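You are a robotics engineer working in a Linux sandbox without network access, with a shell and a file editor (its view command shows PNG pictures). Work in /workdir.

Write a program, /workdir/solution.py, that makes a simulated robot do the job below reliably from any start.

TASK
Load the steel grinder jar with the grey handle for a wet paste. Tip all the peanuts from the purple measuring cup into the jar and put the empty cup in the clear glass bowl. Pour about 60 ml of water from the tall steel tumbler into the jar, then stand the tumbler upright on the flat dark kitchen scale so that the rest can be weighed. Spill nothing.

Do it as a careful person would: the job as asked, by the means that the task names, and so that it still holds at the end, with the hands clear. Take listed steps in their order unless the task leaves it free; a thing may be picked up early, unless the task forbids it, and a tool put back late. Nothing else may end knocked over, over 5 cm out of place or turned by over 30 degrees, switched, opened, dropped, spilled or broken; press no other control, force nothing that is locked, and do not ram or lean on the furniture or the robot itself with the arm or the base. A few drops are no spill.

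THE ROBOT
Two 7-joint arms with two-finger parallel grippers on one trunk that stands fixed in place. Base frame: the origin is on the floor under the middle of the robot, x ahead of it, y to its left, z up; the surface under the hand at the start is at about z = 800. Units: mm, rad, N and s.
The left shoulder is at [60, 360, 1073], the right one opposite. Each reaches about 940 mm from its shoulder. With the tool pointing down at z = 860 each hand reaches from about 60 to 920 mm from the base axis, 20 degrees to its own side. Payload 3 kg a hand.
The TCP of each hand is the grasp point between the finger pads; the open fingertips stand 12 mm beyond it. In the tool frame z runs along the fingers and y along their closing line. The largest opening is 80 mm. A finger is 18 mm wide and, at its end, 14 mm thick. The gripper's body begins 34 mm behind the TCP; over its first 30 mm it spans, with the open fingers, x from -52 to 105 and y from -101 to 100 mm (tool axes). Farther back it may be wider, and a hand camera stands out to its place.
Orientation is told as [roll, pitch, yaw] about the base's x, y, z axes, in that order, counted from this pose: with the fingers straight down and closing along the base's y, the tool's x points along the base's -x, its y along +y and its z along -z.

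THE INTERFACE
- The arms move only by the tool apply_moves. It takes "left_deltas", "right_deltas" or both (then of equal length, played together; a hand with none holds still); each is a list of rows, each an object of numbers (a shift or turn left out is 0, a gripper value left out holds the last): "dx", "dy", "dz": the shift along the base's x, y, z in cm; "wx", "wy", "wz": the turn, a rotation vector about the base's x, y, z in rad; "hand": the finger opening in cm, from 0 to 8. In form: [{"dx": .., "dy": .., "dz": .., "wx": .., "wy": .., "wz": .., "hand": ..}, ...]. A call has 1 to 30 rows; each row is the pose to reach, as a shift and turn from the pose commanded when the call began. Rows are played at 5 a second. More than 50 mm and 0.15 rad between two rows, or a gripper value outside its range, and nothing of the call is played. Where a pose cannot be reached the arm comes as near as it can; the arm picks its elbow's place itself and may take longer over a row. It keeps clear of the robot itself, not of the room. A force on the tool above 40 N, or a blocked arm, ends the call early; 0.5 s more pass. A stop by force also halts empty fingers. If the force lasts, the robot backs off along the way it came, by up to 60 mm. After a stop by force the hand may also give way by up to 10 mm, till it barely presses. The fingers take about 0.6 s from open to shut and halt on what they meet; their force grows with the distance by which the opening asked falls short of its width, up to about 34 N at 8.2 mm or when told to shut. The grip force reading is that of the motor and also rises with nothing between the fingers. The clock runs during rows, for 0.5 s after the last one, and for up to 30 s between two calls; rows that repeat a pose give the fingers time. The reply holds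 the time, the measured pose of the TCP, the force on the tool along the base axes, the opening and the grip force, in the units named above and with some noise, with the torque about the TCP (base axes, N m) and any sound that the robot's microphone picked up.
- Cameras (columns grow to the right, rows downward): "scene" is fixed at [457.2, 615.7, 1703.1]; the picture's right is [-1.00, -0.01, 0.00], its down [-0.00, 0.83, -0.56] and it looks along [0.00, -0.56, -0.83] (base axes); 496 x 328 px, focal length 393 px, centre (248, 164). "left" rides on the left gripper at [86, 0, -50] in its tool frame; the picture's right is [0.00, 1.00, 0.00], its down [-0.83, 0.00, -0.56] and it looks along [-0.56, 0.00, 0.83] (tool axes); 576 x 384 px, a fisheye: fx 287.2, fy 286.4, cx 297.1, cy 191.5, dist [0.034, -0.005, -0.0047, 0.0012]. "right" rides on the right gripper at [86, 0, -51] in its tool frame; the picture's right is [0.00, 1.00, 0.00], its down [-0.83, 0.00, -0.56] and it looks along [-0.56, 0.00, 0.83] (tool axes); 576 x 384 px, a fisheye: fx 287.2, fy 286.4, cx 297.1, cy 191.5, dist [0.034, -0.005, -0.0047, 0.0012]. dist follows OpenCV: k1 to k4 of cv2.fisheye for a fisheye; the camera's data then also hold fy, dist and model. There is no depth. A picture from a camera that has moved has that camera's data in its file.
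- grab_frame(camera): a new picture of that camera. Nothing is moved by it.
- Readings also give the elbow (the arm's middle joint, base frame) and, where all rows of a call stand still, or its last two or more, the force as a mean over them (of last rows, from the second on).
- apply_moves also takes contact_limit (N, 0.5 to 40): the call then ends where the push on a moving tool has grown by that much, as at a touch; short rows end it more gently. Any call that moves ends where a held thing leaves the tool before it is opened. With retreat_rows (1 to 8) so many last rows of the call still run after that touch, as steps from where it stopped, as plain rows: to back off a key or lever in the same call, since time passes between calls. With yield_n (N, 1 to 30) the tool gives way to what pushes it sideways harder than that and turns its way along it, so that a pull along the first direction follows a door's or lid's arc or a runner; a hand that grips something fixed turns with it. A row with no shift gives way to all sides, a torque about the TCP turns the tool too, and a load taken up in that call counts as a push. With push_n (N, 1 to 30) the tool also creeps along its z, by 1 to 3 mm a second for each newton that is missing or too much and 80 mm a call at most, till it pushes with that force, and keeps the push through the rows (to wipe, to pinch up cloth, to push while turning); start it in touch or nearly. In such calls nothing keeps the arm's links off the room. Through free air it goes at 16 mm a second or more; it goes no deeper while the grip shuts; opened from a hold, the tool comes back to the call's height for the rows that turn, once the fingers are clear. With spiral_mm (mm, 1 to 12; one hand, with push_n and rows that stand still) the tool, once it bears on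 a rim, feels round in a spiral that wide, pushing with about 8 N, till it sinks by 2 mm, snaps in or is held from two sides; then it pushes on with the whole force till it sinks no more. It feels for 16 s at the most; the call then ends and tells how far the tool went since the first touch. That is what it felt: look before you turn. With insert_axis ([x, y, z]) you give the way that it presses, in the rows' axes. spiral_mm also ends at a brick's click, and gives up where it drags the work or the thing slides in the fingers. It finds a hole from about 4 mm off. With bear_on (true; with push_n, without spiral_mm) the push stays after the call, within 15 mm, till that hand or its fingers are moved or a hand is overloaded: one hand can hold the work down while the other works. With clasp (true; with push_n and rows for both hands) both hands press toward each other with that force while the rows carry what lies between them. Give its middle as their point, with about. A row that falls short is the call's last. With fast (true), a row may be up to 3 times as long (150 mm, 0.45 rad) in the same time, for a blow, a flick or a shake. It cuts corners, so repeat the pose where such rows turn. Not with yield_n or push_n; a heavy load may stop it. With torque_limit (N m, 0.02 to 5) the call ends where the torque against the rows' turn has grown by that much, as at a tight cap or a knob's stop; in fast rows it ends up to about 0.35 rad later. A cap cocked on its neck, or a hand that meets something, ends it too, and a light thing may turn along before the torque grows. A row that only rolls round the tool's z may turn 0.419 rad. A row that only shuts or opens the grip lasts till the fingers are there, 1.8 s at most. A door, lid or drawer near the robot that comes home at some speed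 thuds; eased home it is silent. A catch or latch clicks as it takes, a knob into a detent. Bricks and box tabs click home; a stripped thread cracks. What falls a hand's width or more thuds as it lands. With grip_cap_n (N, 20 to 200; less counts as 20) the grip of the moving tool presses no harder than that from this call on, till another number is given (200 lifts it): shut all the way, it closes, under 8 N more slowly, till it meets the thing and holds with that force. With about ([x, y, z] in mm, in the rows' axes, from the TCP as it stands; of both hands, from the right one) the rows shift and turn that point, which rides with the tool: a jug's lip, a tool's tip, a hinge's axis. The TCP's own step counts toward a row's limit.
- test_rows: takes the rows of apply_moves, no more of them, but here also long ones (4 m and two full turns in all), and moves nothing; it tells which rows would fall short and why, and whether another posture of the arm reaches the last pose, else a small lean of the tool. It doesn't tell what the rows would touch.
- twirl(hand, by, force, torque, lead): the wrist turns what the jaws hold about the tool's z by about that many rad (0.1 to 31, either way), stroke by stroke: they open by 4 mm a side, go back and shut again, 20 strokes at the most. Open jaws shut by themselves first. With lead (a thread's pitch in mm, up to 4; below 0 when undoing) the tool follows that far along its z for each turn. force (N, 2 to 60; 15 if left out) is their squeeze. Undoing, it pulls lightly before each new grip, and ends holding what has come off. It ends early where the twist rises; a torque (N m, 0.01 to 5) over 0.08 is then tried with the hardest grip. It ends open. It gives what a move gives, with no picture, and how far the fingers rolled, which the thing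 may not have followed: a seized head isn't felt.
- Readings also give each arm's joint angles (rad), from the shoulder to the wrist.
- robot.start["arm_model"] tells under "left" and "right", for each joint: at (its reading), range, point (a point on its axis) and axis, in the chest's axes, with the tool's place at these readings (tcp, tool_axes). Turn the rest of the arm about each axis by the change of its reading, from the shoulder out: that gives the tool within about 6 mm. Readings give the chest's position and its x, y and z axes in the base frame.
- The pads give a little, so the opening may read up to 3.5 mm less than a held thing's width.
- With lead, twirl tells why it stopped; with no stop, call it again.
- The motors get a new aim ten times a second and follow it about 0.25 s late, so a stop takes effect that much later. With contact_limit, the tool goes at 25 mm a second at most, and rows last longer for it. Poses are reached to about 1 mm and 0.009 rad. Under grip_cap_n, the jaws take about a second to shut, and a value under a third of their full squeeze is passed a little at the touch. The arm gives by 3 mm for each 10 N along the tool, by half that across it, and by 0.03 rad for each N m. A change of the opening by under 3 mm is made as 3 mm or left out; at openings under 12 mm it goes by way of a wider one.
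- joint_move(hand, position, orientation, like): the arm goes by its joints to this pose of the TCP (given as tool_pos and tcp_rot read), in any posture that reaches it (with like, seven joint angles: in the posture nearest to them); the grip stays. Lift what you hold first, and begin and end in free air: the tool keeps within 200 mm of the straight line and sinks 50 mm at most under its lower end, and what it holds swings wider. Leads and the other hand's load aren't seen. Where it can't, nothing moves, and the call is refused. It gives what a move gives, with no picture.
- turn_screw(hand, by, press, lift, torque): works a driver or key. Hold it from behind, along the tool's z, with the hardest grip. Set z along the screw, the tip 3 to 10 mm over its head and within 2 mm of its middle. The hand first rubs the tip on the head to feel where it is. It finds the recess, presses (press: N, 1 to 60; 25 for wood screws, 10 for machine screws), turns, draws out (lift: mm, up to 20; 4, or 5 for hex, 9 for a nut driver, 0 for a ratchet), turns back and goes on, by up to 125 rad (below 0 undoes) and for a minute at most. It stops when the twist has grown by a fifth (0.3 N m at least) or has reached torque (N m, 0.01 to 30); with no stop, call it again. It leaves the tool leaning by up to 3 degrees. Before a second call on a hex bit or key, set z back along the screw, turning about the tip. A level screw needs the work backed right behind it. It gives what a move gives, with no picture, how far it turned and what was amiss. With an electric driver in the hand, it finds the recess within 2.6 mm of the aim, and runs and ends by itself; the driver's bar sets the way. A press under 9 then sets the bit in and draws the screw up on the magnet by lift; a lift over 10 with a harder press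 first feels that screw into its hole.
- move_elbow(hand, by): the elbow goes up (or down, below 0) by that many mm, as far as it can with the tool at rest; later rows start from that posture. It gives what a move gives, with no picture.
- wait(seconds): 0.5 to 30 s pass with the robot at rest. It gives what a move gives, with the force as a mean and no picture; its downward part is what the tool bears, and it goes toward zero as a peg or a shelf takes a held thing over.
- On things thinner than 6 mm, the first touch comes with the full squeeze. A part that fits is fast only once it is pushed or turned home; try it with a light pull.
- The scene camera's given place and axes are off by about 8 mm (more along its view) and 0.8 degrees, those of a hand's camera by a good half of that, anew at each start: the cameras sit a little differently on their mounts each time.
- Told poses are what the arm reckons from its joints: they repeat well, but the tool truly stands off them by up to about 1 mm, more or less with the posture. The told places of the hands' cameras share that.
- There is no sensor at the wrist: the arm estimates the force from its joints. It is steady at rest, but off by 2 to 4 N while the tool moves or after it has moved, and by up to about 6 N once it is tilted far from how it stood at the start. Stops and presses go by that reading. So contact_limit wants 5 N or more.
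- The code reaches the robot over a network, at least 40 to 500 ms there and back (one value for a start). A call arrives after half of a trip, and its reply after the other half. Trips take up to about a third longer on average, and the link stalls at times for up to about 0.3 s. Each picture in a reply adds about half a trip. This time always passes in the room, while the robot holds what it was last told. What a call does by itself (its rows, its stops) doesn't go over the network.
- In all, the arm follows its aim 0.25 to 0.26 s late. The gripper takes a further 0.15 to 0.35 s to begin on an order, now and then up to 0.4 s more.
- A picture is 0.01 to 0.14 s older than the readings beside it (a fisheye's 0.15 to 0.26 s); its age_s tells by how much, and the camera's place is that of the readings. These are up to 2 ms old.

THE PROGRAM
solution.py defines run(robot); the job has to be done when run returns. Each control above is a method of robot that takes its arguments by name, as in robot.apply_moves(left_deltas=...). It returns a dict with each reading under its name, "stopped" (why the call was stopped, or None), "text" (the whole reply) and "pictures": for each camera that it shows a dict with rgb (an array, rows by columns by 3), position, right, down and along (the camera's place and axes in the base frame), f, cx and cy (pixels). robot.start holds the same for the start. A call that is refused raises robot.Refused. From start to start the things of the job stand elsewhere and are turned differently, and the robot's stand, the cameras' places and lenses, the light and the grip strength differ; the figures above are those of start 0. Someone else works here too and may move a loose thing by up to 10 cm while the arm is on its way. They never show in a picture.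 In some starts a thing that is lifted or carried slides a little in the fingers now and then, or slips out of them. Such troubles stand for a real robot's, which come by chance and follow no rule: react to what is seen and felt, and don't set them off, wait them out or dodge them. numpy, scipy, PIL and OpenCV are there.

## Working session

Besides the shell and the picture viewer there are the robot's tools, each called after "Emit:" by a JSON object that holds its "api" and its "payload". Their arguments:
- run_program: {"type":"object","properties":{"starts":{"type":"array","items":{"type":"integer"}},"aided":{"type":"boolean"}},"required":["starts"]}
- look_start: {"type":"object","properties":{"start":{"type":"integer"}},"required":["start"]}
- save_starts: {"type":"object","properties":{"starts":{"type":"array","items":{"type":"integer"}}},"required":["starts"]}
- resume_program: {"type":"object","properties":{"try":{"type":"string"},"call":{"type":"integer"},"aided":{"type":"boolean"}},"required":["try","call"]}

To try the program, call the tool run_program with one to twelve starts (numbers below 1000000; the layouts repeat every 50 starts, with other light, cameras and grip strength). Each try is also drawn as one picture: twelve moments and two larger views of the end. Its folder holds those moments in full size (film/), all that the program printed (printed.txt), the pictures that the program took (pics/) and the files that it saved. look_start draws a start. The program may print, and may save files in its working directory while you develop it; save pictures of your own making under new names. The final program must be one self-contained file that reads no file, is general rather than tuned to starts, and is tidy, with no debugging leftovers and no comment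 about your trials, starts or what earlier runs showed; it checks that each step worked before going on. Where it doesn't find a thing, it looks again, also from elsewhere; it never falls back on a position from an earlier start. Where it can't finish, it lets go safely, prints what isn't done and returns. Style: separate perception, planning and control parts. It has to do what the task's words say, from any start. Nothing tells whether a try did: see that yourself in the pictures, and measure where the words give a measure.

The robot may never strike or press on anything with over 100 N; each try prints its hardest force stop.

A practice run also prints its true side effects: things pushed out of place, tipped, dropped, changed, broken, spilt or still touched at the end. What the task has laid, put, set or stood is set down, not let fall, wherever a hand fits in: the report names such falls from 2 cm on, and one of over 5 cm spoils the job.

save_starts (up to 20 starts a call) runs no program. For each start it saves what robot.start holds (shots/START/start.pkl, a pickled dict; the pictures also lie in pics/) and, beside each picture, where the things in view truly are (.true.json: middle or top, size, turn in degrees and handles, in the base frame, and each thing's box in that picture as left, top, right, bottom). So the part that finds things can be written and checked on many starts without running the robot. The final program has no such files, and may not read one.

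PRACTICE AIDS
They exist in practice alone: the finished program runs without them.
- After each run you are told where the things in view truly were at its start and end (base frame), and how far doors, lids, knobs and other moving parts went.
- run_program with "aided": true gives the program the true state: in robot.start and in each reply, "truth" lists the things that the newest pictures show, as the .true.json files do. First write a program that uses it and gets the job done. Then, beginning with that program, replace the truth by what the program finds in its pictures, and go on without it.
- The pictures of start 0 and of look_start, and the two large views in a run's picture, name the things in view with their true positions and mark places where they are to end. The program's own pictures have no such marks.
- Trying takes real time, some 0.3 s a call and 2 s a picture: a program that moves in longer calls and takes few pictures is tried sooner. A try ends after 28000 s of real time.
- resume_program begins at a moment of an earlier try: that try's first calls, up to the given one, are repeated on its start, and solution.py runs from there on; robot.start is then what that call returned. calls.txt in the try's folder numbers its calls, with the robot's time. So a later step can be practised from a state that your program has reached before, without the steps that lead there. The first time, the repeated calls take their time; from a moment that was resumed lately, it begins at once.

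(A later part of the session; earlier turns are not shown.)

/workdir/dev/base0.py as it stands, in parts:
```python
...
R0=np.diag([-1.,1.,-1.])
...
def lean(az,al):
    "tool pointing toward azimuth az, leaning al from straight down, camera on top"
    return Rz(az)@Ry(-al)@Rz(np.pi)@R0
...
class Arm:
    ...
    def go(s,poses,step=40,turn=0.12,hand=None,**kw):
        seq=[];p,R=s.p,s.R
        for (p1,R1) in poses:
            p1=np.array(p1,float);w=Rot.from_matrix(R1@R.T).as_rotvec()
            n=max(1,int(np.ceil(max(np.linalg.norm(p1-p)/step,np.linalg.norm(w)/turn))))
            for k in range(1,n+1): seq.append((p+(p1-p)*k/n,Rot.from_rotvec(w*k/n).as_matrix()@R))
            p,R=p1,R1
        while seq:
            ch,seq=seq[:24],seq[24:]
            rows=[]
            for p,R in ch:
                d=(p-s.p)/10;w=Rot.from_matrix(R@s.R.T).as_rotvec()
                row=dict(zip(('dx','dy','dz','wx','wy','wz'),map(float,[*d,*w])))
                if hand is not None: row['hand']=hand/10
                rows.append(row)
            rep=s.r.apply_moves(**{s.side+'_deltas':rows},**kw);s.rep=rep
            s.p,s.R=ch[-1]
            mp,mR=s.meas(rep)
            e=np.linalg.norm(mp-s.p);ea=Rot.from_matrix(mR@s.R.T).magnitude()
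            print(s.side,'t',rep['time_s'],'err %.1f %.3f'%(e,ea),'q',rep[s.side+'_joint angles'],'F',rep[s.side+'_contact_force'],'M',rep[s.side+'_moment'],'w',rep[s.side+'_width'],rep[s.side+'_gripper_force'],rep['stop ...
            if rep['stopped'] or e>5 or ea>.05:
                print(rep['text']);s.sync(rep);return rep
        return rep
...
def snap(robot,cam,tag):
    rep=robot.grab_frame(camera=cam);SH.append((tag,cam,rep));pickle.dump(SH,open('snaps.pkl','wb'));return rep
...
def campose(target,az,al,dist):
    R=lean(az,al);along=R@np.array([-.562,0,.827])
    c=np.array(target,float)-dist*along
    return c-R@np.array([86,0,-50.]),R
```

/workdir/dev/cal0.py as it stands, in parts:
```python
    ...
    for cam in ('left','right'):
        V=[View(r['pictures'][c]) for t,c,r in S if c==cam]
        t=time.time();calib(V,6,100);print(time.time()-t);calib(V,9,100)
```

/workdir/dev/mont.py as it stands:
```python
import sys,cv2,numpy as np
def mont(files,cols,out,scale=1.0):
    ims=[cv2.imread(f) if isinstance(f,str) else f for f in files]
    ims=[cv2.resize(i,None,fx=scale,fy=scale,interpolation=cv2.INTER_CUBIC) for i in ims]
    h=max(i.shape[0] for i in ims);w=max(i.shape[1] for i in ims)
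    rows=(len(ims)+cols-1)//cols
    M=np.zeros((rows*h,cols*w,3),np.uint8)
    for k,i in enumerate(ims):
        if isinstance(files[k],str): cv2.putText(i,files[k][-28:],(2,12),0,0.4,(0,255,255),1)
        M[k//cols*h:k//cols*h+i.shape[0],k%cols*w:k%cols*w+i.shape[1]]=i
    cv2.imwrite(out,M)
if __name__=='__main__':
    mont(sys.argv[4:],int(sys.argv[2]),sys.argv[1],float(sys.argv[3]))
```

View /tmp/m1.png

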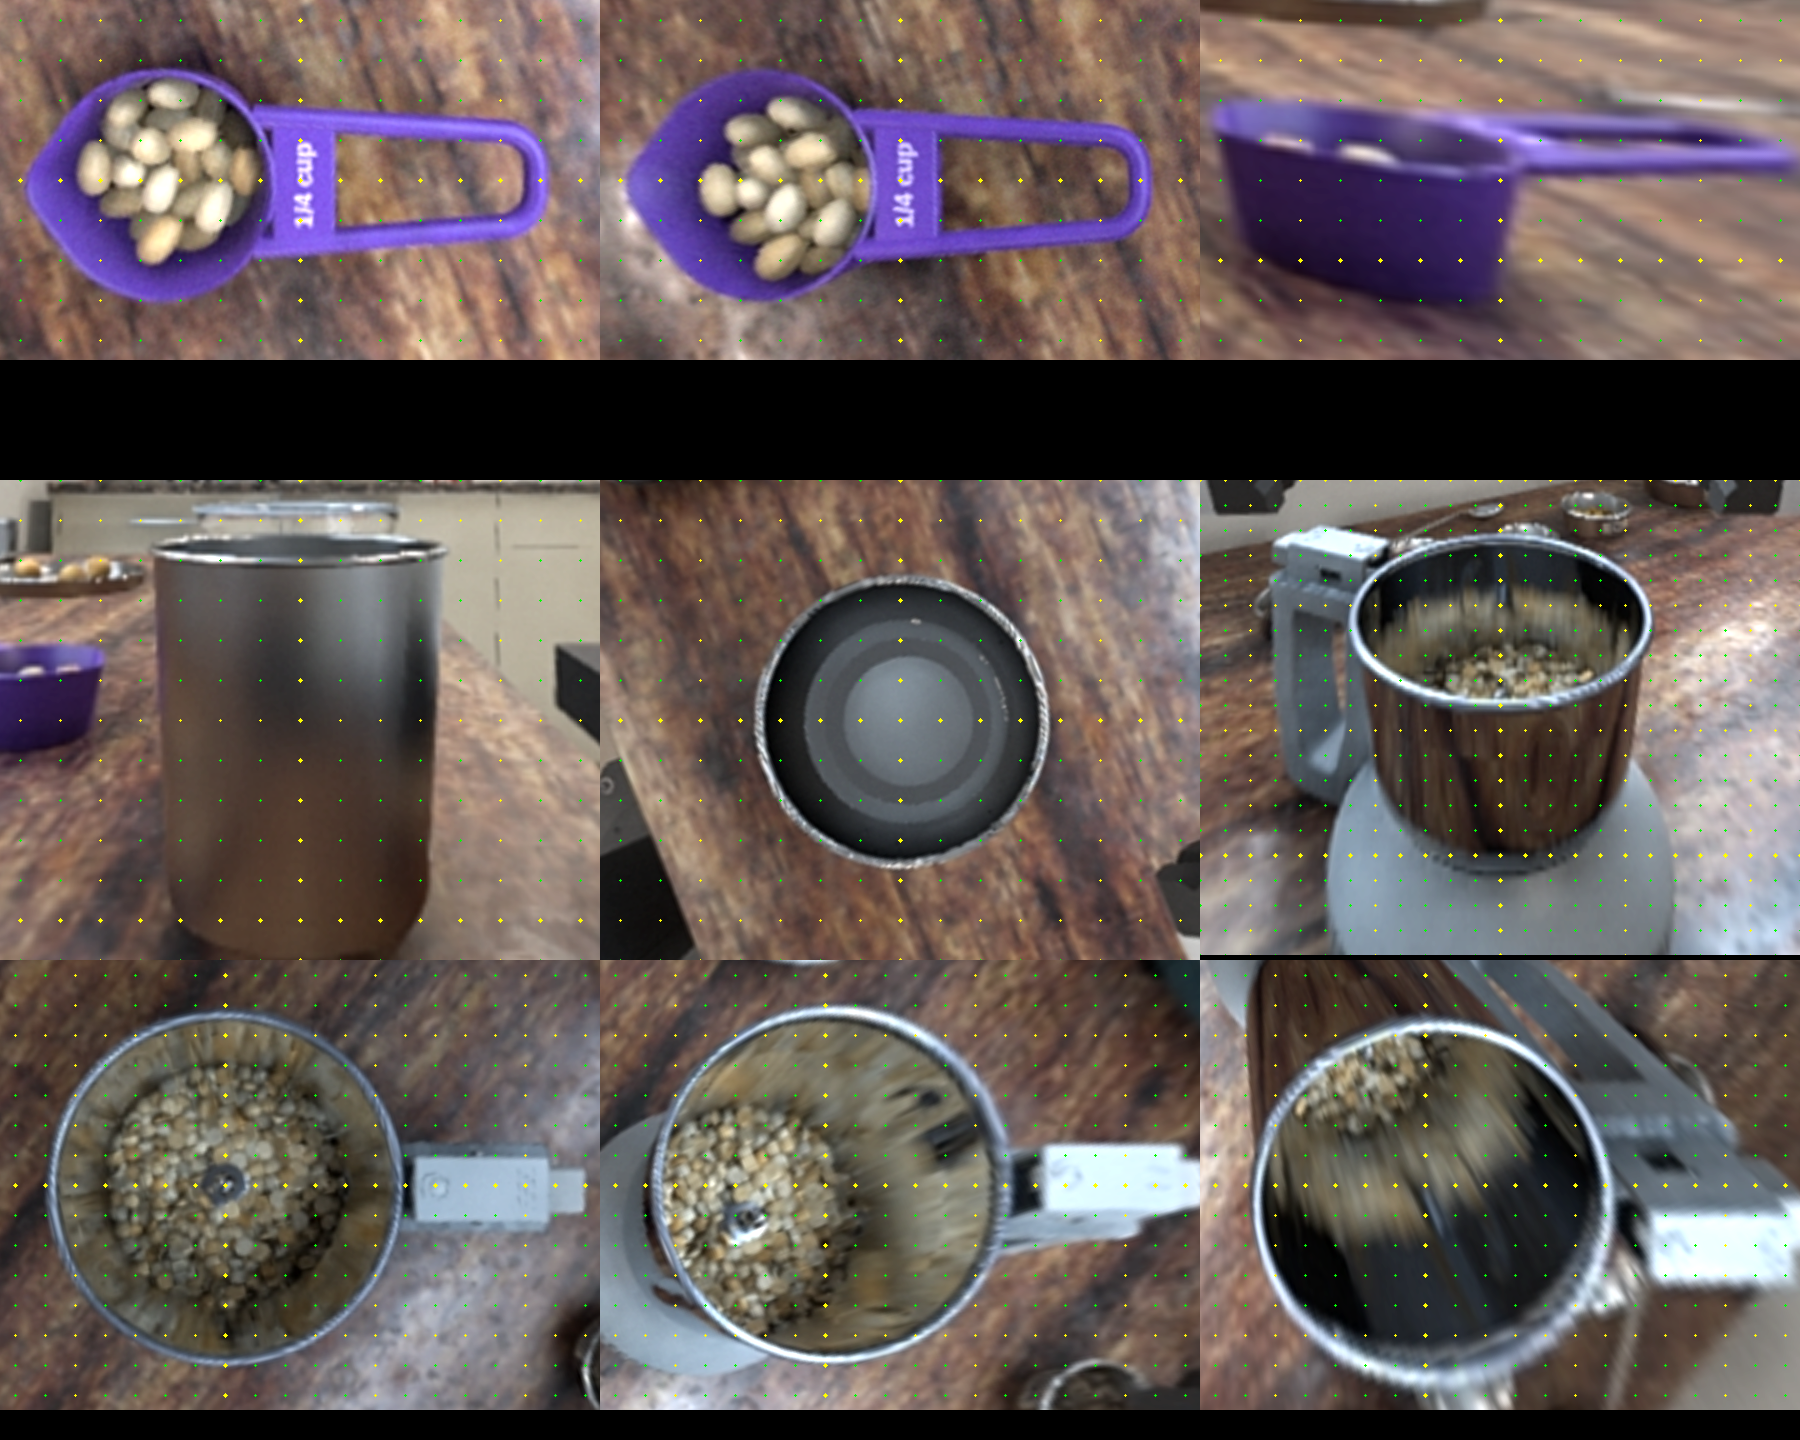

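```bash
cd /workdir; cat dev/base0.py - > solution.py <<'E'
def run(robot):
    L=Arm(robot,'left');Rr=Arm(robot,'right')
    d=np.radians
    def look(A,tag,target,az,al,dist):
        p,R=campose(target,d(az),d(al),dist)
        A.go([(p,R)]);robot.wait(seconds=0.8);snap(robot,A.side,tag)
    def shot(tag,cam='left'): robot.wait(seconds=0.8);snap(robot,cam,tag)
    Rr.go([([450,-450,1200],R0)])
    look(L,'s',[520,200,800],200,15,420)
    look(L,'s',[520,100,800],130,25,330)
    look(L,'s',[550,-50,800],50,34,280)
    az=d(50);f=np.array([np.cos(az),np.sin(az),0]);Z=np.array([0,0,1.]);R=lean(az,d(33))
    g=np.array([550,-82,883.])-2*f
    L.go([(g+Z*45,R)]);shot('pre')
    L.go([(g,R)],step=6,contact_limit=8);shot('at')
    L.go([(g,R)]*2,hand=0);shot('grip')
    L.go([(g+Z*130,R)],step=15);shot('lift')
    pan=np.array([428,300,901.])-2*f
    def weigh():
        L.go([(pan+Z*115,R)],step=20);L.go([(pan+Z*6,R)],step=20);L.go([(pan-Z*.5,R)],step=3)
        L.go([(L.p,R)]*2,hand=80);shot('w');snap(robot,'right','disp')
        L.go([(pan,R)]);L.go([(pan,R)]*2,hand=0);L.go([(pan+Z*115,R)],step=15)
    L.go([(pan+Z*115,R)],step=20)
    Rr.go([campose([330,150,818],d(100),d(5),330)])
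    weigh()
    lip=37.5*f+12*Z;ax=np.cross(Z,f);J=np.array([699,181,903.])
    def pose(t):
        t=d(t);Q=Rot.from_rotvec(ax*t).as_matrix()
        return J-20*f+Z*(10+min(37/np.tan(t+1e-6),95*np.cos(t)))-Q@lip,Q@R
    for T,hold in ((52,3),(57,3),(62,0.5),(62,8),(68,4),(76,4)):
        L.go([pose(0)],step=20);shot('p0')
        L.go([pose(t) for t in np.arange(4,T-9,4)]);shot('pa')
        L.go([pose(t) for t in np.arange(T-9,T+.1,1)]);snap(robot,'left','pb');snap(robot,'scene','pb')
        robot.wait(seconds=hold);snap(robot,'left','pc')
        L.go([pose(t) for t in [T-1,T-3,T-6]+list(np.arange(T-10,0,-4))+[0]]);shot('p1')
        weigh()
    L.go([(pan+Z*6,R)],step=20);L.go([(pan-Z*.5,R)],step=3);L.go([(L.p,R)]*2,hand=80);L.go([(pan+Z*115,R)],step=15)
E
```

```text
(no output)
```

Emit:
{"api": "run_program", "payload": {"starts": [0], "aided": true}}

```text
start 0: the program ran to its end; ended at 221 s after 182 calls; force stops 0; side effects: water tumbler was dropped, not set down; picture: runs/005_start0/film.png
truly, at the start (base frame, mm): measuring cup middle [368.0, -65.0, 817.0], turned -12.0 degrees; grinder jar middle [699.0, 158.0, 856.0], turned 90.0 degrees; glass mixing bowl middle [373.0, -328.0, 844.0], turned 163.0 degrees; water tumbler middle [550.0, -82.0, 848.0], turned 16.0 degrees; kitchen scale pan top [428.0, 300.0, 818.0], turned -90.0 degrees; lid latch middle [699.0, 85.0, 904.0], slid to 0.0 (shut 0.0, open 9.0); coconut slice middle [679.0, -139.0, 811.0], turned -102.0 degrees; tablespoon middle [671.0, -195.0, 809.0], turned -101.0 degrees; coconut slice middle [690.0, -139.0, 808.0], turned -101.0 degrees; coconut slice middle [674.0, -128.0, 806.0], turned -101.0 degrees; jar spindle middle [699.0, 181.0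, 831.0], turned to -0.0 degrees (shut 0.0, open 360.0); grinder jar lid middle [645.0, 335.0, 823.0], turned -90.0 degrees
truly, at the end (base frame, mm): measuring cup middle [368.0, -65.0, 817.0], turned -12.0 degrees; grinder jar middle [699.0, 158.0, 856.0], turned 90.0 degrees; glass mixing bowl middle [373.0, -328.0, 844.0], turned 163.0 degrees; water tumbler middle [429.0, 300.0, 866.0], turned 16.0 degrees; kitchen scale pan top [428.0, 300.0, 818.0], turned -90.0 degrees; lid latch middle [699.0, 85.0, 904.0], slid to 0.0 (shut 0.0, open 9.0); jar spindle middle [699.0, 181.0, 831.0], turned to -0.0 degrees (shut 0.0, open 360.0); grinder jar lid middle [645.0, 335.0, 823.0], turned -90.0 degrees; kitchen scale tare button middle [324.0, 245.0, 819.0], slid to -0.0 (shut 0.0, open 2.0); cumin bowl middle [925.0, 185.0, 811.0], turned -90.0 degrees; kitchen scale middle [410.0, 300.0, 809.0], turned -90.0 degrees; coconut slice middle [679.0, -139.0, 811.0], turned -102.0 degrees; coconut slice middle [690.0, -139.0, 808.0], turned -101.0 degrees; pulse button middle [790.0, 431.0, 874.0], slid to -0.0 (shut 0.0, open 4.0); chilli powder bowl middle [945.0, 90.0, 811.0], turned -90.0 degrees; salt bowl middle [928.0, -5.0, 811.0], turned -90.0 degrees
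truly, parts that move: lid latch slides from 0 (shut) to 9 (open) mm: 0 at the start, 0 to 0 on the way, 0 at the end; jar spindle turns from 0 (shut) to 360 (open) degrees: -0 at the start, -0 to -0 on the way, -0 at the end; kitchen scale tare button slides from 0 (shut) to 2 (open) mm: -0 at the start, -0 to -0 on the way, -0 at the end; pulse button slides from 0 (shut) to 4 (open) mm: -0 at the start, -0 to -0 on the way, -0 at the end; speed dial turns from 0 (shut) to 135 (open) degrees: 0 at the start, 0 to 0 on the way, 0 at the end
[0.014, 0.072, -1.143]
right_contact_force: [0.5, 0.6, -1.0]
right_moment: [-0.09, 0.1, -0.08]
right_width: 79.9
right_gripper_force: 0.1
right_joint angles: [0.077, -0.068, 0.923, 2.117, 0.126, 1.019, 2.08]
right_elbow: [83.0, -292.1, 1392.0]
left joints allow a turn about the tool's z of: [0.0, -3.142]
chest position: [-0.1, -0.1, 1073.0]
chest axes: [[1.0, 0.0, 0.0], [0.0, 1.0, 0.0], [0.0, 0.0, 1.0]]
left t 220.2 err 0.0 0.175 q [2.475, -1.216, -1.508, 1.826, -1.573, 1.721, -1.127] F [1.3, 1.8, 1.0] M [-0.16, 0.06, 0.04] w 79.9 0.0 None
time_s: 220.2
left_tool_pos: [655.5, 139.4, 999.2]
left_tcp_rot: [-0.002, 0.401, -2.269]
left_contact_force: [1.3, 1.8, 1.0]
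left_moment: [-0.16, 0.06, 0.04]
left_width: 79.9
left_gripper_force: 0.0
left_joint angles: [2.475, -1.216, -1.508, 1.826, -1.573, 1.721, -1.127]
left_elbow: [341.9, 478.0, 1186.8]
left hand out of reach, approached as far as the arm can: row 1 (row 1: the arm would meet the other arm; short by 0.0 mm and 0.087 rad)
right_tool_pos: [340.2, 106.1, 1076.2]
right_tcp_rot: [0.014, 0.072, -1.143]
right_contact_force: [0.5, 0.5, -1.1]
right_moment: [-0.09, 0.11, -0.08]
right_width: 79.9
right_gripper_force: 0.2
right_joint angles: [0.077, -0.068, 0.923, 2.117, 0.126, 1.019, 2.08]
right_elbow: [83.0, -292.1, 1392.0]
left joints allow a turn about the tool's z of: [0.0, -3.142]
chest position: [-0.1, -0.1, 1073.0]
chest axes: [[1.0, 0.0, 0.0], [0.0, 1.0, 0.0], [0.0, 0.0, 1.0]]
left t 221.1 err 279.2 0.175 q [2.475, -1.216, -1.508, 1.826, -1.573, 1.721, -1.127] F [1.3, 1.8, 0.9] M [-0.16, 0.06, 0.03] w 79.9 0.0 None
time_s: 221.1
left_tool_pos: [655.5, 139.4, 999.2]
left_tcp_rot: [-0.002, 0.401, -2.269]
left_contact_force: [1.3, 1.8, 0.9]
left_moment: [-0.16, 0.06, 0.03]
left_width: 79.9
left_gripper_force: 0.0
left_joint angles: [2.475, -1.216, -1.508, 1.826, -1.573, 1.721, -1.127]
left_elbow: [341.9, 478.0, 1186.8]
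left hand out of reach, approached as far as the arm can: row 1 (row 1: the arm would meet the other arm; short by 15.0 mm and 0.017 rad)
right_tool_pos: [340.2, 106.1, 1076.2]
right_tcp_rot: [0.014, 0.072, -1.143]
right_contact_force: [0.5, 0.5, -1.1]
right_moment: [-0.08, 0.11, -0.08]
right_width: 79.9
right_gripper_force: 0.0
right_joint angles: [0.077, -0.068, 0.923, 2.117, 0.126, 1.019, 2.08]
right_elbow: [83.0, -292.1, 1392.0]
left joints allow a turn about the tool's z of: [0.0, -3.142]
chest position: [-0.1, -0.1, 1073.0]
chest axes: [[1.0, 0.0, 0.0], [0.0, 1.0, 0.0], [0.0, 0.0, 1.0]]
```

```bash
cd /workdir/runs/005_start0; grep '^left t\|^right t\|reach' printed.txt | cut -c1-210 | head -40
```

```text
right t 2.4 err 0.8 0.004 q [0.019, -0.518, -0.195, 2.244, -0.094, 1.407, -0.136] F [0.7, -0.1, 0.0] M [0.09, 0.16, -0.1] w 79.9 0.1 None
left t 4.2 err 0.6 0.003 q [0.154, -0.255, 0.187, 2.173, 0.213, 1.431, 0.625] F [0.7, -0.2, 1.1] M [0.02, -0.11, -0.08] w 79.9 0.1 None
left t 8.6 err 0.6 0.003 q [0.29, 0.246, 0.305, 1.785, -0.187, 1.548, -0.229] F [-0.2, 1.2, 1.6] M [-0.11, -0.08, -0.16] w 79.9 0.1 None
left t 13.1 err 0.8 0.009 q [0.527, 0.476, 0.463, 1.695, -0.815, 1.314, -0.974] F [0.9, 0.7, 0.6] M [-0.14, 0.0, 0.28] w 79.9 0.1 None
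left t 15.7 err 0.6 0.004 q [0.531, 0.607, 0.421, 1.648, -0.866, 1.23, -0.937] F [0.2, -0.5, 1.4] M [-0.04, 0.06, 0.12] w 79.9 0.2 None
left t 19.7 err 0.3 0.004 q [0.545, 0.677, 0.394, 1.651, -0.906, 1.175, -0.888] F [0.7, 0.4, 2.0] M [-0.16, 0.1, 0.06] w 79.9 0.0 None
left t 23.1 err 0.3 0.004 q [0.545, 0.675, 0.394, 1.653, -0.906, 1.175, -0.888] F [0.8, 0.2, 1.6] M [-0.18, 0.13, 0.07] w 71.0 34.2 None
left t 27.2 err 0.4 0.004 q [0.524, 0.496, 0.442, 1.604, -0.792, 1.339, -1.042] F [-0.5, 0.9, 0.1] M [-0.26, -0.18, 0.02] w 71.0 33.7 None
left t 33.5 err 0.6 0.004 q [0.183, -0.564, 0.148, 2.845, -0.695, 0.749, -1.456] F [0.6, -0.3, -0.8] M [-0.13, -0.05, 0.1] w 71.0 33.3 None
right t 37.3 err 127.5 0.251 q [0.075, -0.066, 0.925, 2.115, 0.124, 1.023, 2.084] F [0.9, 0.2, 1.0] M [-0.07, 0.07, 0.05] w 79.9 0.2 None
right hand out of reach, approached as far as the arm can: row 15 (row 15: the arm would meet the other arm; short by 10.0 mm and 0.017 rad)
left t 38.1 err 0.3 0.004 q [0.185, -0.562, 0.15, 2.843, -0.695, 0.75, -1.454] F [0.7, -0.8, -0.5] M [-0.02, -0.02, 0.22] w 71.0 34.3 None
left t 38.9 err 96.7 0.004 q [0.169, -0.534, 0.159, 2.854, -0.723, 0.716, -1.421] F [1.1, -1.1, 1.4] M [-0.21, 0.03, 0.05] w 71.0 33.6 None
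left hand out of reach, approached as far as the arm can: row 1 (row 1: the arm would meet the other arm; short by 6.0 mm and 0.0 rad)
left t 39.9 err 71.0 0.002 q [0.169, -0.534, 0.159, 2.854, -0.723, 0.717, -1.421] F [1.0, -1.1, 1.4] M [-0.22, 0.02, 0.04] w 71.0 33.6 None
left hand out of reach, approached as far as the arm can: row 2 (row 2: the arm would meet the other arm; short by 6.0 mm and 0.0 rad)
left t 41.4 err 0.2 0.005 q [0.173, -0.531, 0.155, 2.85, -0.714, 0.723, -1.431] F [0.8, -1.1, 1.4] M [-0.02, -0.04, 0.13] w 79.9 0.0 None
left t 44.0 err 102.6 0.006 q [0.173, -0.531, 0.155, 2.85, -0.714, 0.723, -1.431] F [0.7, -1.1, 1.5] M [-0.03, -0.04, 0.12] w 79.9 0.0 None
left hand out of reach, approached as far as the arm can: row 1 (row 1: the arm would meet the other arm; short by 34.0 mm and 0.0 rad)
left t 45.5 err 102.6 0.005 q [0.173, -0.531, 0.155, 2.85, -0.714, 0.723, -1.431] F [0.7, -1.1, 1.4] M [-0.03, -0.04, 0.12] w 0.0 26.8 None
left hand out of reach, approached as far as the arm can: row 1 (row 1: the arm would meet the other arm; short by 34.0 mm and 0.0 rad)
left t 46.4 err 0.4 0.003 q [0.185, -0.562, 0.148, 2.843, -0.695, 0.749, -1.456] F [-0.2, -0.3, 0.4] M [0.0, -0.11, 0.22] w 0.0 26.7 None
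left t 47.2 err 286.4 0.004 q [0.185, -0.562, 0.148, 2.843, -0.696, 0.749, -1.454] F [0.2, -0.4, 0.4] M [0.02, -0.06, 0.22] w 0.0 26.6 None
left hand out of reach, approached as far as the arm can: row 1 (row 1: the arm would meet the other arm; short by 19.0 mm and 0.0 rad)
left t 49.6 err 289.1 0.700 q [0.185, -0.562, 0.148, 2.843, -0.696, 0.749, -1.454] F [0.3, -0.4, 0.4] M [0.02, -0.06, 0.22] w 0.0 26.6 None
left hand out of reach, approached as far as the arm can: row 1 (row 1: the arm would meet the other arm; short by 36.0 mm and 0.017 rad)
left t 57.0 err 0.5 0.002 q [2.414, -1.236, -1.662, 1.627, -0.908, 1.417, -1.447] F [-1.1, 0.9, 0.0] M [0.0, -0.22, -0.13] w 0.0 26.3 None
left t 64.3 err 5.8 0.177 q [2.508, -0.902, -1.724, 1.808, -1.312, 1.45, -1.162] F [0.1, -0.8, 2.5] M [0.02, -0.03, -0.03] w 0.0 26.4 None
left hand out of reach, approached as far as the arm can: row 13 (row 13: the arm would meet the other arm; short by 2.0 mm and 0.07 rad)
left t 66.8 err 285.7 0.178 q [2.508, -0.902, -1.724, 1.808, -1.311, 1.45, -1.164] F [0.3, -0.9, 2.5] M [0.03, -0.01, -0.02] w 0.0 26.0 None
left hand out of reach, approached as far as the arm can: row 1 (row 1: the arm would meet the other arm; short by 19.0 mm and 0.017 rad)
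left t 67.6 err 300.5 0.178 q [2.508, -0.902, -1.724, 1.808, -1.311, 1.45, -1.164] F [0.2, -0.9, 2.6] M [0.02, -0.02, -0.02] w 0.0 26.3 None
left hand out of reach, approached as far as the arm can: row 1 (row 1: the arm would meet the other arm; short by 19.0 mm and 0.017 rad)
left t 69.4 err 66.0 0.038 q [2.475, -1.14, -1.555, 1.82, -1.511, 1.658, -1.131] F [1.8, 0.4, 0.4] M [-0.03, 0.13, 0.16] w 0.0 25.9 None
left hand out of reach, approached as far as the arm can: row 3 (row 3: the arm would meet the other arm; short by 3.0 mm and 0.0 rad)
left t 70.7 err 0.1 0.171 q [2.477, -1.14, -1.557, 1.82, -1.511, 1.658, -1.131] F [1.9, 0.4, 0.5] M [-0.03, 0.14, 0.16] w 79.7 0.1 None
left hand out of reach, approached as far as the arm can: row 1 (row 1: the arm would meet the other arm; short by 0.0 mm and 0.087 rad)
left t 73.2 err 296.7 0.171 q [2.477, -1.14, -1.557, 1.82, -1.511, 1.658, -1.131] F [1.7, 0.5, 0.4] M [-0.04, 0.13, 0.16] w 79.7 0.0 None
left hand out of reach, approached as far as the arm can: row 1 (row 1: the arm would meet the other arm; short by 37.0 mm and 0.017 rad)
left t 74.5 err 296.7 0.171 q [2.477, -1.14, -1.557, 1.82, -1.511, 1.658, -1.131] F [1.8, 0.4, 0.4] M [-0.03, 0.13, 0.17] w 0.0 26.1 None
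```

```bash
cd /workdir; sed -i "s/print(rep\['text'\]);s.sync(rep);return rep/print([l for l in rep['text'].split('\\\\n') if 'reach' in l]);s.sync(rep)\n                if 'contact_limit' in kw: return rep\n                raise SystemExit/" dev/base0.py solution.py
sed -i "s/az=d(50);/az=d(130);/; s/;snap(robot,'right','disp')//; /Rr.go(\[campose(\[330/d; s/look(L,'s',\[550,-50,800\],50,34,280)/look(L,'s',[550,-50,800],80,34,280)/" solution.py; grep -n "SystemExit" solution.py
```

```text
41:                raise SystemExit
```

Emit:
{"api": "run_program", "payload": {"starts": [0], "aided": true}}

```text
start 0: the program ran to its end; ended at 51 s after 33 calls; force stops 0; side effects: water tumbler is still touched; picture: runs/006_start0/film.png
truly, at the start (base frame, mm): measuring cup middle [368.0, -65.0, 817.0], turned -12.0 degrees; grinder jar middle [699.0, 158.0, 856.0], turned 90.0 degrees; glass mixing bowl middle [373.0, -328.0, 844.0], turned 163.0 degrees; water tumbler middle [550.0, -82.0, 848.0], turned 16.0 degrees; kitchen scale pan top [428.0, 300.0, 818.0], turned -90.0 degrees; lid latch middle [699.0, 85.0, 904.0], slid to 0.0 (shut 0.0, open 9.0); coconut slice middle [679.0, -139.0, 811.0], turned -102.0 degrees; tablespoon middle [671.0, -195.0, 809.0], turned -101.0 degrees; coconut slice middle [690.0, -139.0, 808.0], turned -101.0 degrees; coconut slice middle [674.0, -128.0, 806.0], turned -101.0 degrees; jar spindle middle [699.0, 181.0, 831.0], turned to -0.0 degrees (shut 0.0, open 360.0); grinder jar lid middle [645.0, 335.0, 823.0], turned -90.0 degrees
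truly, at the end (base frame, mm): measuring cup middle [368.0, -65.0, 817.0], turned -12.0 degrees; grinder jar middle [699.0, 158.0, 856.0], turned 90.0 degrees; glass mixing bowl middle [373.0, -328.0, 844.0], turned 163.0 degrees; water tumbler middle [710.0, 150.0, 963.0], turned 16.0 degrees; kitchen scale pan top [428.0, 300.0, 818.0], turned -90.0 degrees; lid latch middle [699.0, 85.0, 904.0], slid to 0.0 (shut 0.0, open 9.0); jar spindle middle [699.0, 181.0, 831.0], turned to -0.0 degrees (shut 0.0, open 360.0); grinder jar lid middle [645.0, 335.0, 823.0], turned -90.0 degrees; cumin bowl middle [925.0, 185.0, 811.0], turned -90.0 degrees; chilli powder bowl middle [945.0, 90.0, 811.0], turned -90.0 degrees; pulse button middle [790.0, 431.0, 874.0], slid to -0.0 (shut 0.0, open 4.0); salt bowl middle [928.0, -5.0, 811.0], turned -90.0 degrees; coconut slice middle [674.0, -128.0, 806.0], turned -101.0 degrees; coconut slice middle [690.0, -139.0, 808.0], turned -101.0 degrees; coconut slice middle [679.0, -139.0, 811.0], turned -102.0 degrees; speed dial middle [785.0, 485.0, 868.0], turned to 0.0 degrees (shut 0.0, open 135.0)
truly, parts that move: lid latch slides from 0 (shut) to 9 (open) mm: 0 at the start, 0 to 0 on the way, 0 at the end; jar spindle turns from 0 (shut) to 360 (open) degrees: -0 at the start, -0 to -0 on the way, -0 at the end; kitchen scale tare button slides from 0 (shut) to 2 (open) mm: -0 at the start, -0 to -0 on the way, -0 at the end; pulse button slides from 0 (shut) to 4 (open) mm: -0 at the start, -0 to -0 on the way, -0 at the end; speed dial turns from 0 (shut) to 135 (open) degrees: 0 at the start, 0 to 0 on the way, 0 at the end
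right t 2.4 err 0.5 0.004 q [0.019, -0.517, -0.195, 2.243, -0.094, 1.407, -0.136] F [0.7, -0.2, 0.1] M [0.05, 0.12, -0.1] w 79.9 0.1 None
left t 4.0 err 0.9 0.004 q [0.154, -0.26, 0.187, 2.178, 0.213, 1.426, 0.625] F [1.4, -0.3, 0.9] M [0.04, -0.02, -0.08] w 79.9 0.1 None
left t 8.4 err 0.6 0.008 q [0.29, 0.25, 0.304, 1.78, -0.187, 1.555, -0.229] F [0.4, -0.2, 1.9] M [-0.05, 0.01, -0.11] w 79.9 0.1 None
left t 12.2 err 0.6 0.004 q [0.627, 0.723, 0.389, 1.253, -0.654, 1.677, -0.677] F [0.2, 1.6, 1.8] M [-0.29, 0.02, 0.15] w 79.9 0.0 None
left t 15.9 err 1.2 0.004 q [0.604, 0.998, 0.312, 0.88, -0.288, 1.871, -0.021] F [0.2, -1.3, 2.2] M [0.17, 0.0, -0.09] w 79.9 0.2 None
left t 19.9 err 0.4 0.005 q [0.6, 1.042, 0.304, 0.922, -0.293, 1.789, -0.017] F [0.2, 0.3, 1.7] M [-0.05, 0.17, -0.19] w 79.9 0.0 None
left t 23.4 err 0.2 0.005 q [0.6, 1.04, 0.304, 0.922, -0.291, 1.789, -0.017] F [0.5, 0.7, 1.7] M [-0.07, 0.18, -0.19] w 70.7 34.3 None
left t 27.7 err 0.4 0.006 q [0.665, 1.044, 0.283, 0.569, -0.286, 2.122, -0.072] F [0.5, -0.6, -0.7] M [0.11, 0.1, -0.02] w 70.7 33.7 None
left t 34.1 err 0.5 0.006 q [0.103, -0.161, 0.209, 2.375, -0.272, 1.426, -0.466] F [1.7, -1.8, -0.4] M [0.07, 0.25, -0.1] w 70.7 34.1 None
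left t 34.9 err 0.5 0.006 q [0.103, -0.161, 0.209, 2.374, -0.272, 1.426, -0.466] F [2.0, -1.9, -0.6] M [0.08, 0.28, -0.08] w 70.5 33.6 None
left t 36.7 err 0.4 0.006 q [0.094, 0.044, 0.204, 2.461, -0.342, 1.157, -0.353] F [-0.7, -0.9, -0.8] M [0.07, 0.09, -0.22] w 70.7 34.3 None
left t 37.9 err 0.8 0.005 q [0.094, 0.058, 0.204, 2.464, -0.346, 1.145, -0.347] F [0.0, -0.5, -0.2] M [-0.1, 0.03, -0.13] w 70.5 34.0 None
left t 39.4 err 0.5 0.003 q [0.094, 0.059, 0.204, 2.464, -0.347, 1.141, -0.346] F [0.3, -0.9, 2.4] M [-0.15, -0.02, -0.26] w 79.9 0.0 None
left t 41.7 err 0.2 0.003 q [0.094, 0.056, 0.204, 2.464, -0.346, 1.145, -0.347] F [0.6, -0.8, 2.2] M [-0.04, 0.05, -0.25] w 79.9 0.0 None
left t 43.8 err 0.1 0.003 q [0.094, 0.058, 0.204, 2.463, -0.346, 1.145, -0.349] F [0.8, -1.1, 2.1] M [0.0, 0.08, -0.24] w 70.7 33.8 None
left t 46.1 err 0.8 0.003 q [0.105, -0.162, 0.206, 2.375, -0.271, 1.426, -0.468] F [0.4, -0.8, -3.4] M [-0.01, 0.31, -0.06] w 70.5 33.5 None
left t 50.9 err 27.4 0.002 q [0.374, 1.14, 0.12, 0.429, -0.382, 2.086, -0.522] F [0.5, -0.9, -0.2] M [-0.06, 0.07, -0.11] w 70.5 34.1 None
['left hand out of reach, approached as far as the arm can: row 17 (row 17: the arm is stretched; short by 8.0 mm and 0.0 rad)']
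```

```bash
cd /workdir; python3 - <<'E'
s=open('solution.py').read()
s=s.replace("    lip=37.5*f+12*Z;","    R2=lean(d(30),d(33));f=np.array([np.cos(d(30)),.5,0])\n    lip=37.5*f+12*Z;").replace("-Q@lip,Q@R","-Q@lip,Q@R2")
open('solution.py','w').write(s)
E
```

```text
(no output)
```

Emit:
{"api": "run_program", "payload": {"starts": [0], "aided": true}}

```text
start 0: the program ran to its end; ended at 280 s after 174 calls; force stops 0; side effects: none; picture: runs/007_start0/film.png
truly, at the start (base frame, mm): measuring cup middle [368.0, -65.0, 817.0], turned -12.0 degrees; grinder jar middle [699.0, 158.0, 856.0], turned 90.0 degrees; glass mixing bowl middle [373.0, -328.0, 844.0], turned 163.0 degrees; water tumbler middle [550.0, -82.0, 848.0], turned 16.0 degrees; kitchen scale pan top [428.0, 300.0, 818.0], turned -90.0 degrees; lid latch middle [699.0, 85.0, 904.0], slid to 0.0 (shut 0.0, open 9.0); coconut slice middle [679.0, -139.0, 811.0], turned -102.0 degrees; tablespoon middle [671.0, -195.0, 809.0], turned -101.0 degrees; coconut slice middle [690.0, -139.0, 808.0], turned -101.0 degrees; coconut slice middle [674.0, -128.0, 806.0], turned -101.0 degrees; jar spindle middle [699.0, 181.0, 831.0], turned to -0.0 degrees (shut 0.0, open 360.0); grinder jar lid middle [645.0, 335.0, 823.0], turned -90.0 degrees
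truly, at the end (base frame, mm): measuring cup middle [368.0, -65.0, 817.0], turned -12.0 degrees; grinder jar middle [699.0, 158.0, 856.0], turned 90.0 degrees; glass mixing bowl middle [373.0, -328.0, 844.0], turned 163.0 degrees; water tumbler middle [427.0, 301.0, 866.0], turned 17.0 degrees; kitchen scale pan top [428.0, 300.0, 818.0], turned -90.0 degrees; kitchen scale middle [410.0, 300.0, 809.0], turned -90.0 degrees; kitchen scale tare button middle [324.0, 245.0, 819.0], slid to -0.0 (shut 0.0, open 2.0); grinder jar lid middle [645.0, 335.0, 823.0], turned -90.0 degrees; steel bowl middle [615.0, 500.0, 828.0], turned -90.0 degrees; lid latch middle [699.0, 85.0, 904.0], slid to 0.0 (shut 0.0, open 9.0); pulse button middle [790.0, 431.0, 874.0], slid to -0.0 (shut 0.0, open 4.0); dough ball middle [605.0, -460.0, 816.0]; dough ball middle [599.0, -536.0, 816.0]; speed dial middle [785.0, 485.0, 868.0], turned to 0.0 degrees (shut 0.0, open 135.0); small steel plate middle [625.0, -500.0, 809.0], turned -90.0 degrees; dough ball middle [664.0, -501.0, 817.0]
truly, parts that move: lid latch slides from 0 (shut) to 9 (open) mm: 0 at the start, 0 to 0 on the way, 0 at the end; jar spindle turns from 0 (shut) to 360 (open) degrees: -0 at the start, -0 to -0 on the way, -0 at the end; kitchen scale tare button slides from 0 (shut) to 2 (open) mm: -0 at the start, -0 to -0 on the way, -0 at the end; pulse button slides from 0 (shut) to 4 (open) mm: -0 at the start, -0 to -0 on the way, -0 at the end; speed dial turns from 0 (shut) to 135 (open) degrees: 0 at the start, 0 to 0 on the way, 0 at the end
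0.1 None
left t 230.2 err 0.4 0.002 q [0.148, 0.059, 0.148, 2.463, -0.342, 1.145, -0.349] F [-0.1, -2.0, 2.3] M [0.26, 0.08, -0.14] w 79.9 0.1 None
left t 232.2 err 0.4 0.001 q [0.148, 0.059, 0.148, 2.461, -0.342, 1.145, -0.351] F [0.1, -2.0, 2.3] M [0.23, 0.08, -0.15] w 70.5 34.5 None
left t 234.3 err 0.9 0.001 q [0.157, -0.155, 0.155, 2.368, -0.278, 1.431, -0.461] F [2.8, -1.2, -1.4] M [0.18, 0.37, -0.05] w 70.5 33.8 None
left t 237.9 err 1.0 0.003 q [0.188, 0.213, 0.223, 2.094, -0.885, 0.661, -1.553] F [1.1, 1.0, 1.2] M [-0.03, 0.01, 0.13] w 70.5 33.1 None
left t 243.4 err 0.4 0.006 q [-0.075, 0.642, 0.382, 1.466, 0.155, 1.454, -2.389] F [0.2, -1.5, 1.0] M [0.13, -0.07, -0.41] w 70.5 33.8 None
left t 247.6 err 0.5 0.002 q [-0.096, 0.815, 0.401, 1.23, 0.22, 1.691, -2.384] F [-3.1, -2.8, 1.7] M [0.35, -0.31, -0.34] w 70.2 33.5 None
left t 257.8 err 0.8 0.006 q [0.223, 0.209, 0.182, 2.098, -0.866, 0.653, -1.567] F [0.4, 0.7, 1.9] M [-0.3, 0.1, 0.12] w 70.2 33.6 None
left t 262.9 err 0.3 0.004 q [0.197, -0.157, 0.113, 2.374, -0.281, 1.428, -0.454] F [2.5, -0.6, 1.8] M [0.01, 0.23, -0.11] w 70.2 33.4 None
left t 264.8 err 0.6 0.002 q [0.188, 0.045, 0.11, 2.459, -0.335, 1.157, -0.354] F [0.6, -0.8, 3.1] M [-0.1, 0.04, -0.02] w 70.2 33.5 None
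left t 266.0 err 0.8 0.002 q [0.187, 0.059, 0.11, 2.461, -0.339, 1.143, -0.349] F [0.6, 0.5, 2.2] M [-0.07, 0.1, -0.03] w 70.2 33.2 None
left t 267.2 err 0.8 0.002 q [0.187, 0.058, 0.11, 2.463, -0.339, 1.143, -0.349] F [0.6, 0.4, 2.2] M [-0.06, 0.12, -0.04] w 79.9 0.1 None
left t 269.6 err 0.8 0.002 q [0.187, 0.058, 0.11, 2.463, -0.339, 1.143, -0.349] F [0.7, 0.3, 2.3] M [-0.06, 0.11, -0.04] w 79.9 0.0 None
left t 271.5 err 0.7 0.001 q [0.187, 0.059, 0.11, 2.461, -0.339, 1.143, -0.351] F [0.7, 0.2, 2.3] M [-0.05, 0.12, -0.05] w 70.2 33.2 None
left t 273.7 err 0.5 0.001 q [0.195, -0.155, 0.117, 2.372, -0.281, 1.429, -0.454] F [0.0, 0.4, -0.8] M [0.05, 0.01, -0.14] w 70.2 34.1 None
left t 275.5 err 0.9 0.003 q [0.185, 0.044, 0.113, 2.459, -0.335, 1.159, -0.356] F [2.3, 0.9, 1.6] M [-0.17, 0.19, 0.05] w 70.2 34.4 None
left t 276.7 err 0.7 0.000 q [0.185, 0.059, 0.113, 2.461, -0.339, 1.143, -0.351] F [1.9, -0.8, 4.7] M [0.0, 0.13, 0.05] w 70.2 34.5 None
left t 278.1 err 0.7 0.000 q [0.185, 0.059, 0.113, 2.461, -0.339, 1.145, -0.351] F [2.1, -1.3, 4.1] M [-0.01, 0.12, 0.05] w 79.9 0.0 None
left t 280.4 err 0.2 0.000 q [0.192, -0.157, 0.12, 2.372, -0.281, 1.429, -0.456] F [2.0, -0.3, -0.1] M [0.08, 0.19, -0.11] w 79.9 0.1 None
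```

```bash
cd /workdir; cat > dev/t3.py <<'E'
import sys;sys.path.insert(0,'dev')
from cal0 import *
from mont import mont
S=pickle.load(open('runs/007_start0/snaps.pkl','rb'))
I=[]
for t,c,r in S:
    tt=[x for x in r['truth'] if x['name']=='water tumbler']
    if c=='left' and t in('w','pc','lift','p1'): print(t,tt and {k:v for k,v in tt[0].items() if k not in('name','size')})
    if c=='left' and t in('w','pb','pc','lift'):
        im=np.ascontiguousarray(r['pictures'][c]['rgb'][...,::-1]);cv2.putText(im,t,(30,30),0,.8,(0,255,255),2);I.append(im)
mont(I,4,'/tmp/m1.png',0.8)
E
python3 dev/t3.py
```

```text
lift {'centre': [550.0, -82.0, 978.0], 'yaw': 16.0, 'tilt': 0, 'foot_top_z': [930.0, 1025.0]}
w {'centre': [427.0, 300.0, 866.0], 'yaw': 16.0, 'tilt': 0, 'foot_top_z': [818.0, 913.0]}
pc {'centre': [630.0, 141.0, 940.0], 'yaw': -75.0, 'tilt': 52, 'foot_top_z': [874.0, 1007.0]}
p1 {'centre': [651.0, 153.0, 961.0], 'yaw': -84.0, 'tilt': 0, 'foot_top_z': [913.0, 1008.0]}
w {'centre': [427.0, 300.0, 866.0], 'yaw': 16.0, 'tilt': 0, 'foot_top_z': [818.0, 913.0]}
pc {'centre': [630.0, 141.0, 941.0], 'yaw': -74.0, 'tilt': 57, 'foot_top_z': [875.0, 1006.0]}
p1 {'centre': [651.0, 154.0, 961.0], 'yaw': -83.0, 'tilt': 0, 'foot_top_z': [913.0, 1009.0]}
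w {'centre': [428.0, 300.0, 866.0], 'yaw': 16.0, 'tilt': 0, 'foot_top_z': [818.0, 913.0]}
pc {'centre': [632.0, 141.0, 941.0], 'yaw': -72.0, 'tilt': 62, 'foot_top_z': [877.0, 1005.0]}
p1 {'centre': [652.0, 153.0, 961.0], 'yaw': -83.0, 'tilt': 0, 'foot_top_z': [913.0, 1009.0]}
w {'centre': [428.0, 301.0, 866.0], 'yaw': 17.0, 'tilt': 0, 'foot_top_z': [818.0, 913.0]}
pc {'centre': [632.0, 142.0, 941.0], 'yaw': -72.0, 'tilt': 62, 'foot_top_z': [877.0, 1005.0]}
p1 {'centre': [652.0, 153.0, 961.0], 'yaw': -83.0, 'tilt': 0, 'foot_top_z': [913.0, 1009.0]}
w {'centre': [427.0, 301.0, 866.0], 'yaw': 17.0, 'tilt': 0, 'foot_top_z': [818.0, 913.0]}
pc {'centre': [633.0, 142.0, 942.0], 'yaw': -69.0, 'tilt': 68, 'foot_top_z': [880.0, 1004.0]}
p1 {'centre': [653.0, 153.0, 961.0], 'yaw': -83.0, 'tilt': 0, 'foot_top_z': [913.0, 1009.0]}
w {'centre': [428.0, 301.0, 866.0], 'yaw': 17.0, 'tilt': 0, 'foot_top_z': [818.0, 913.0]}
pc {'centre': [635.0, 143.0, 944.0], 'yaw': -66.0, 'tilt': 76, 'foot_top_z': [887.0, 1001.0]}
p1 {'centre': [653.0, 153.0, 961.0], 'yaw': -83.0, 'tilt': 0, 'foot_top_z': [913.0, 1009.0]}
w {'centre': [428.0, 301.0, 866.0], 'yaw': 17.0, 'tilt': 0, 'foot_top_z': [818.0, 913.0]}
```

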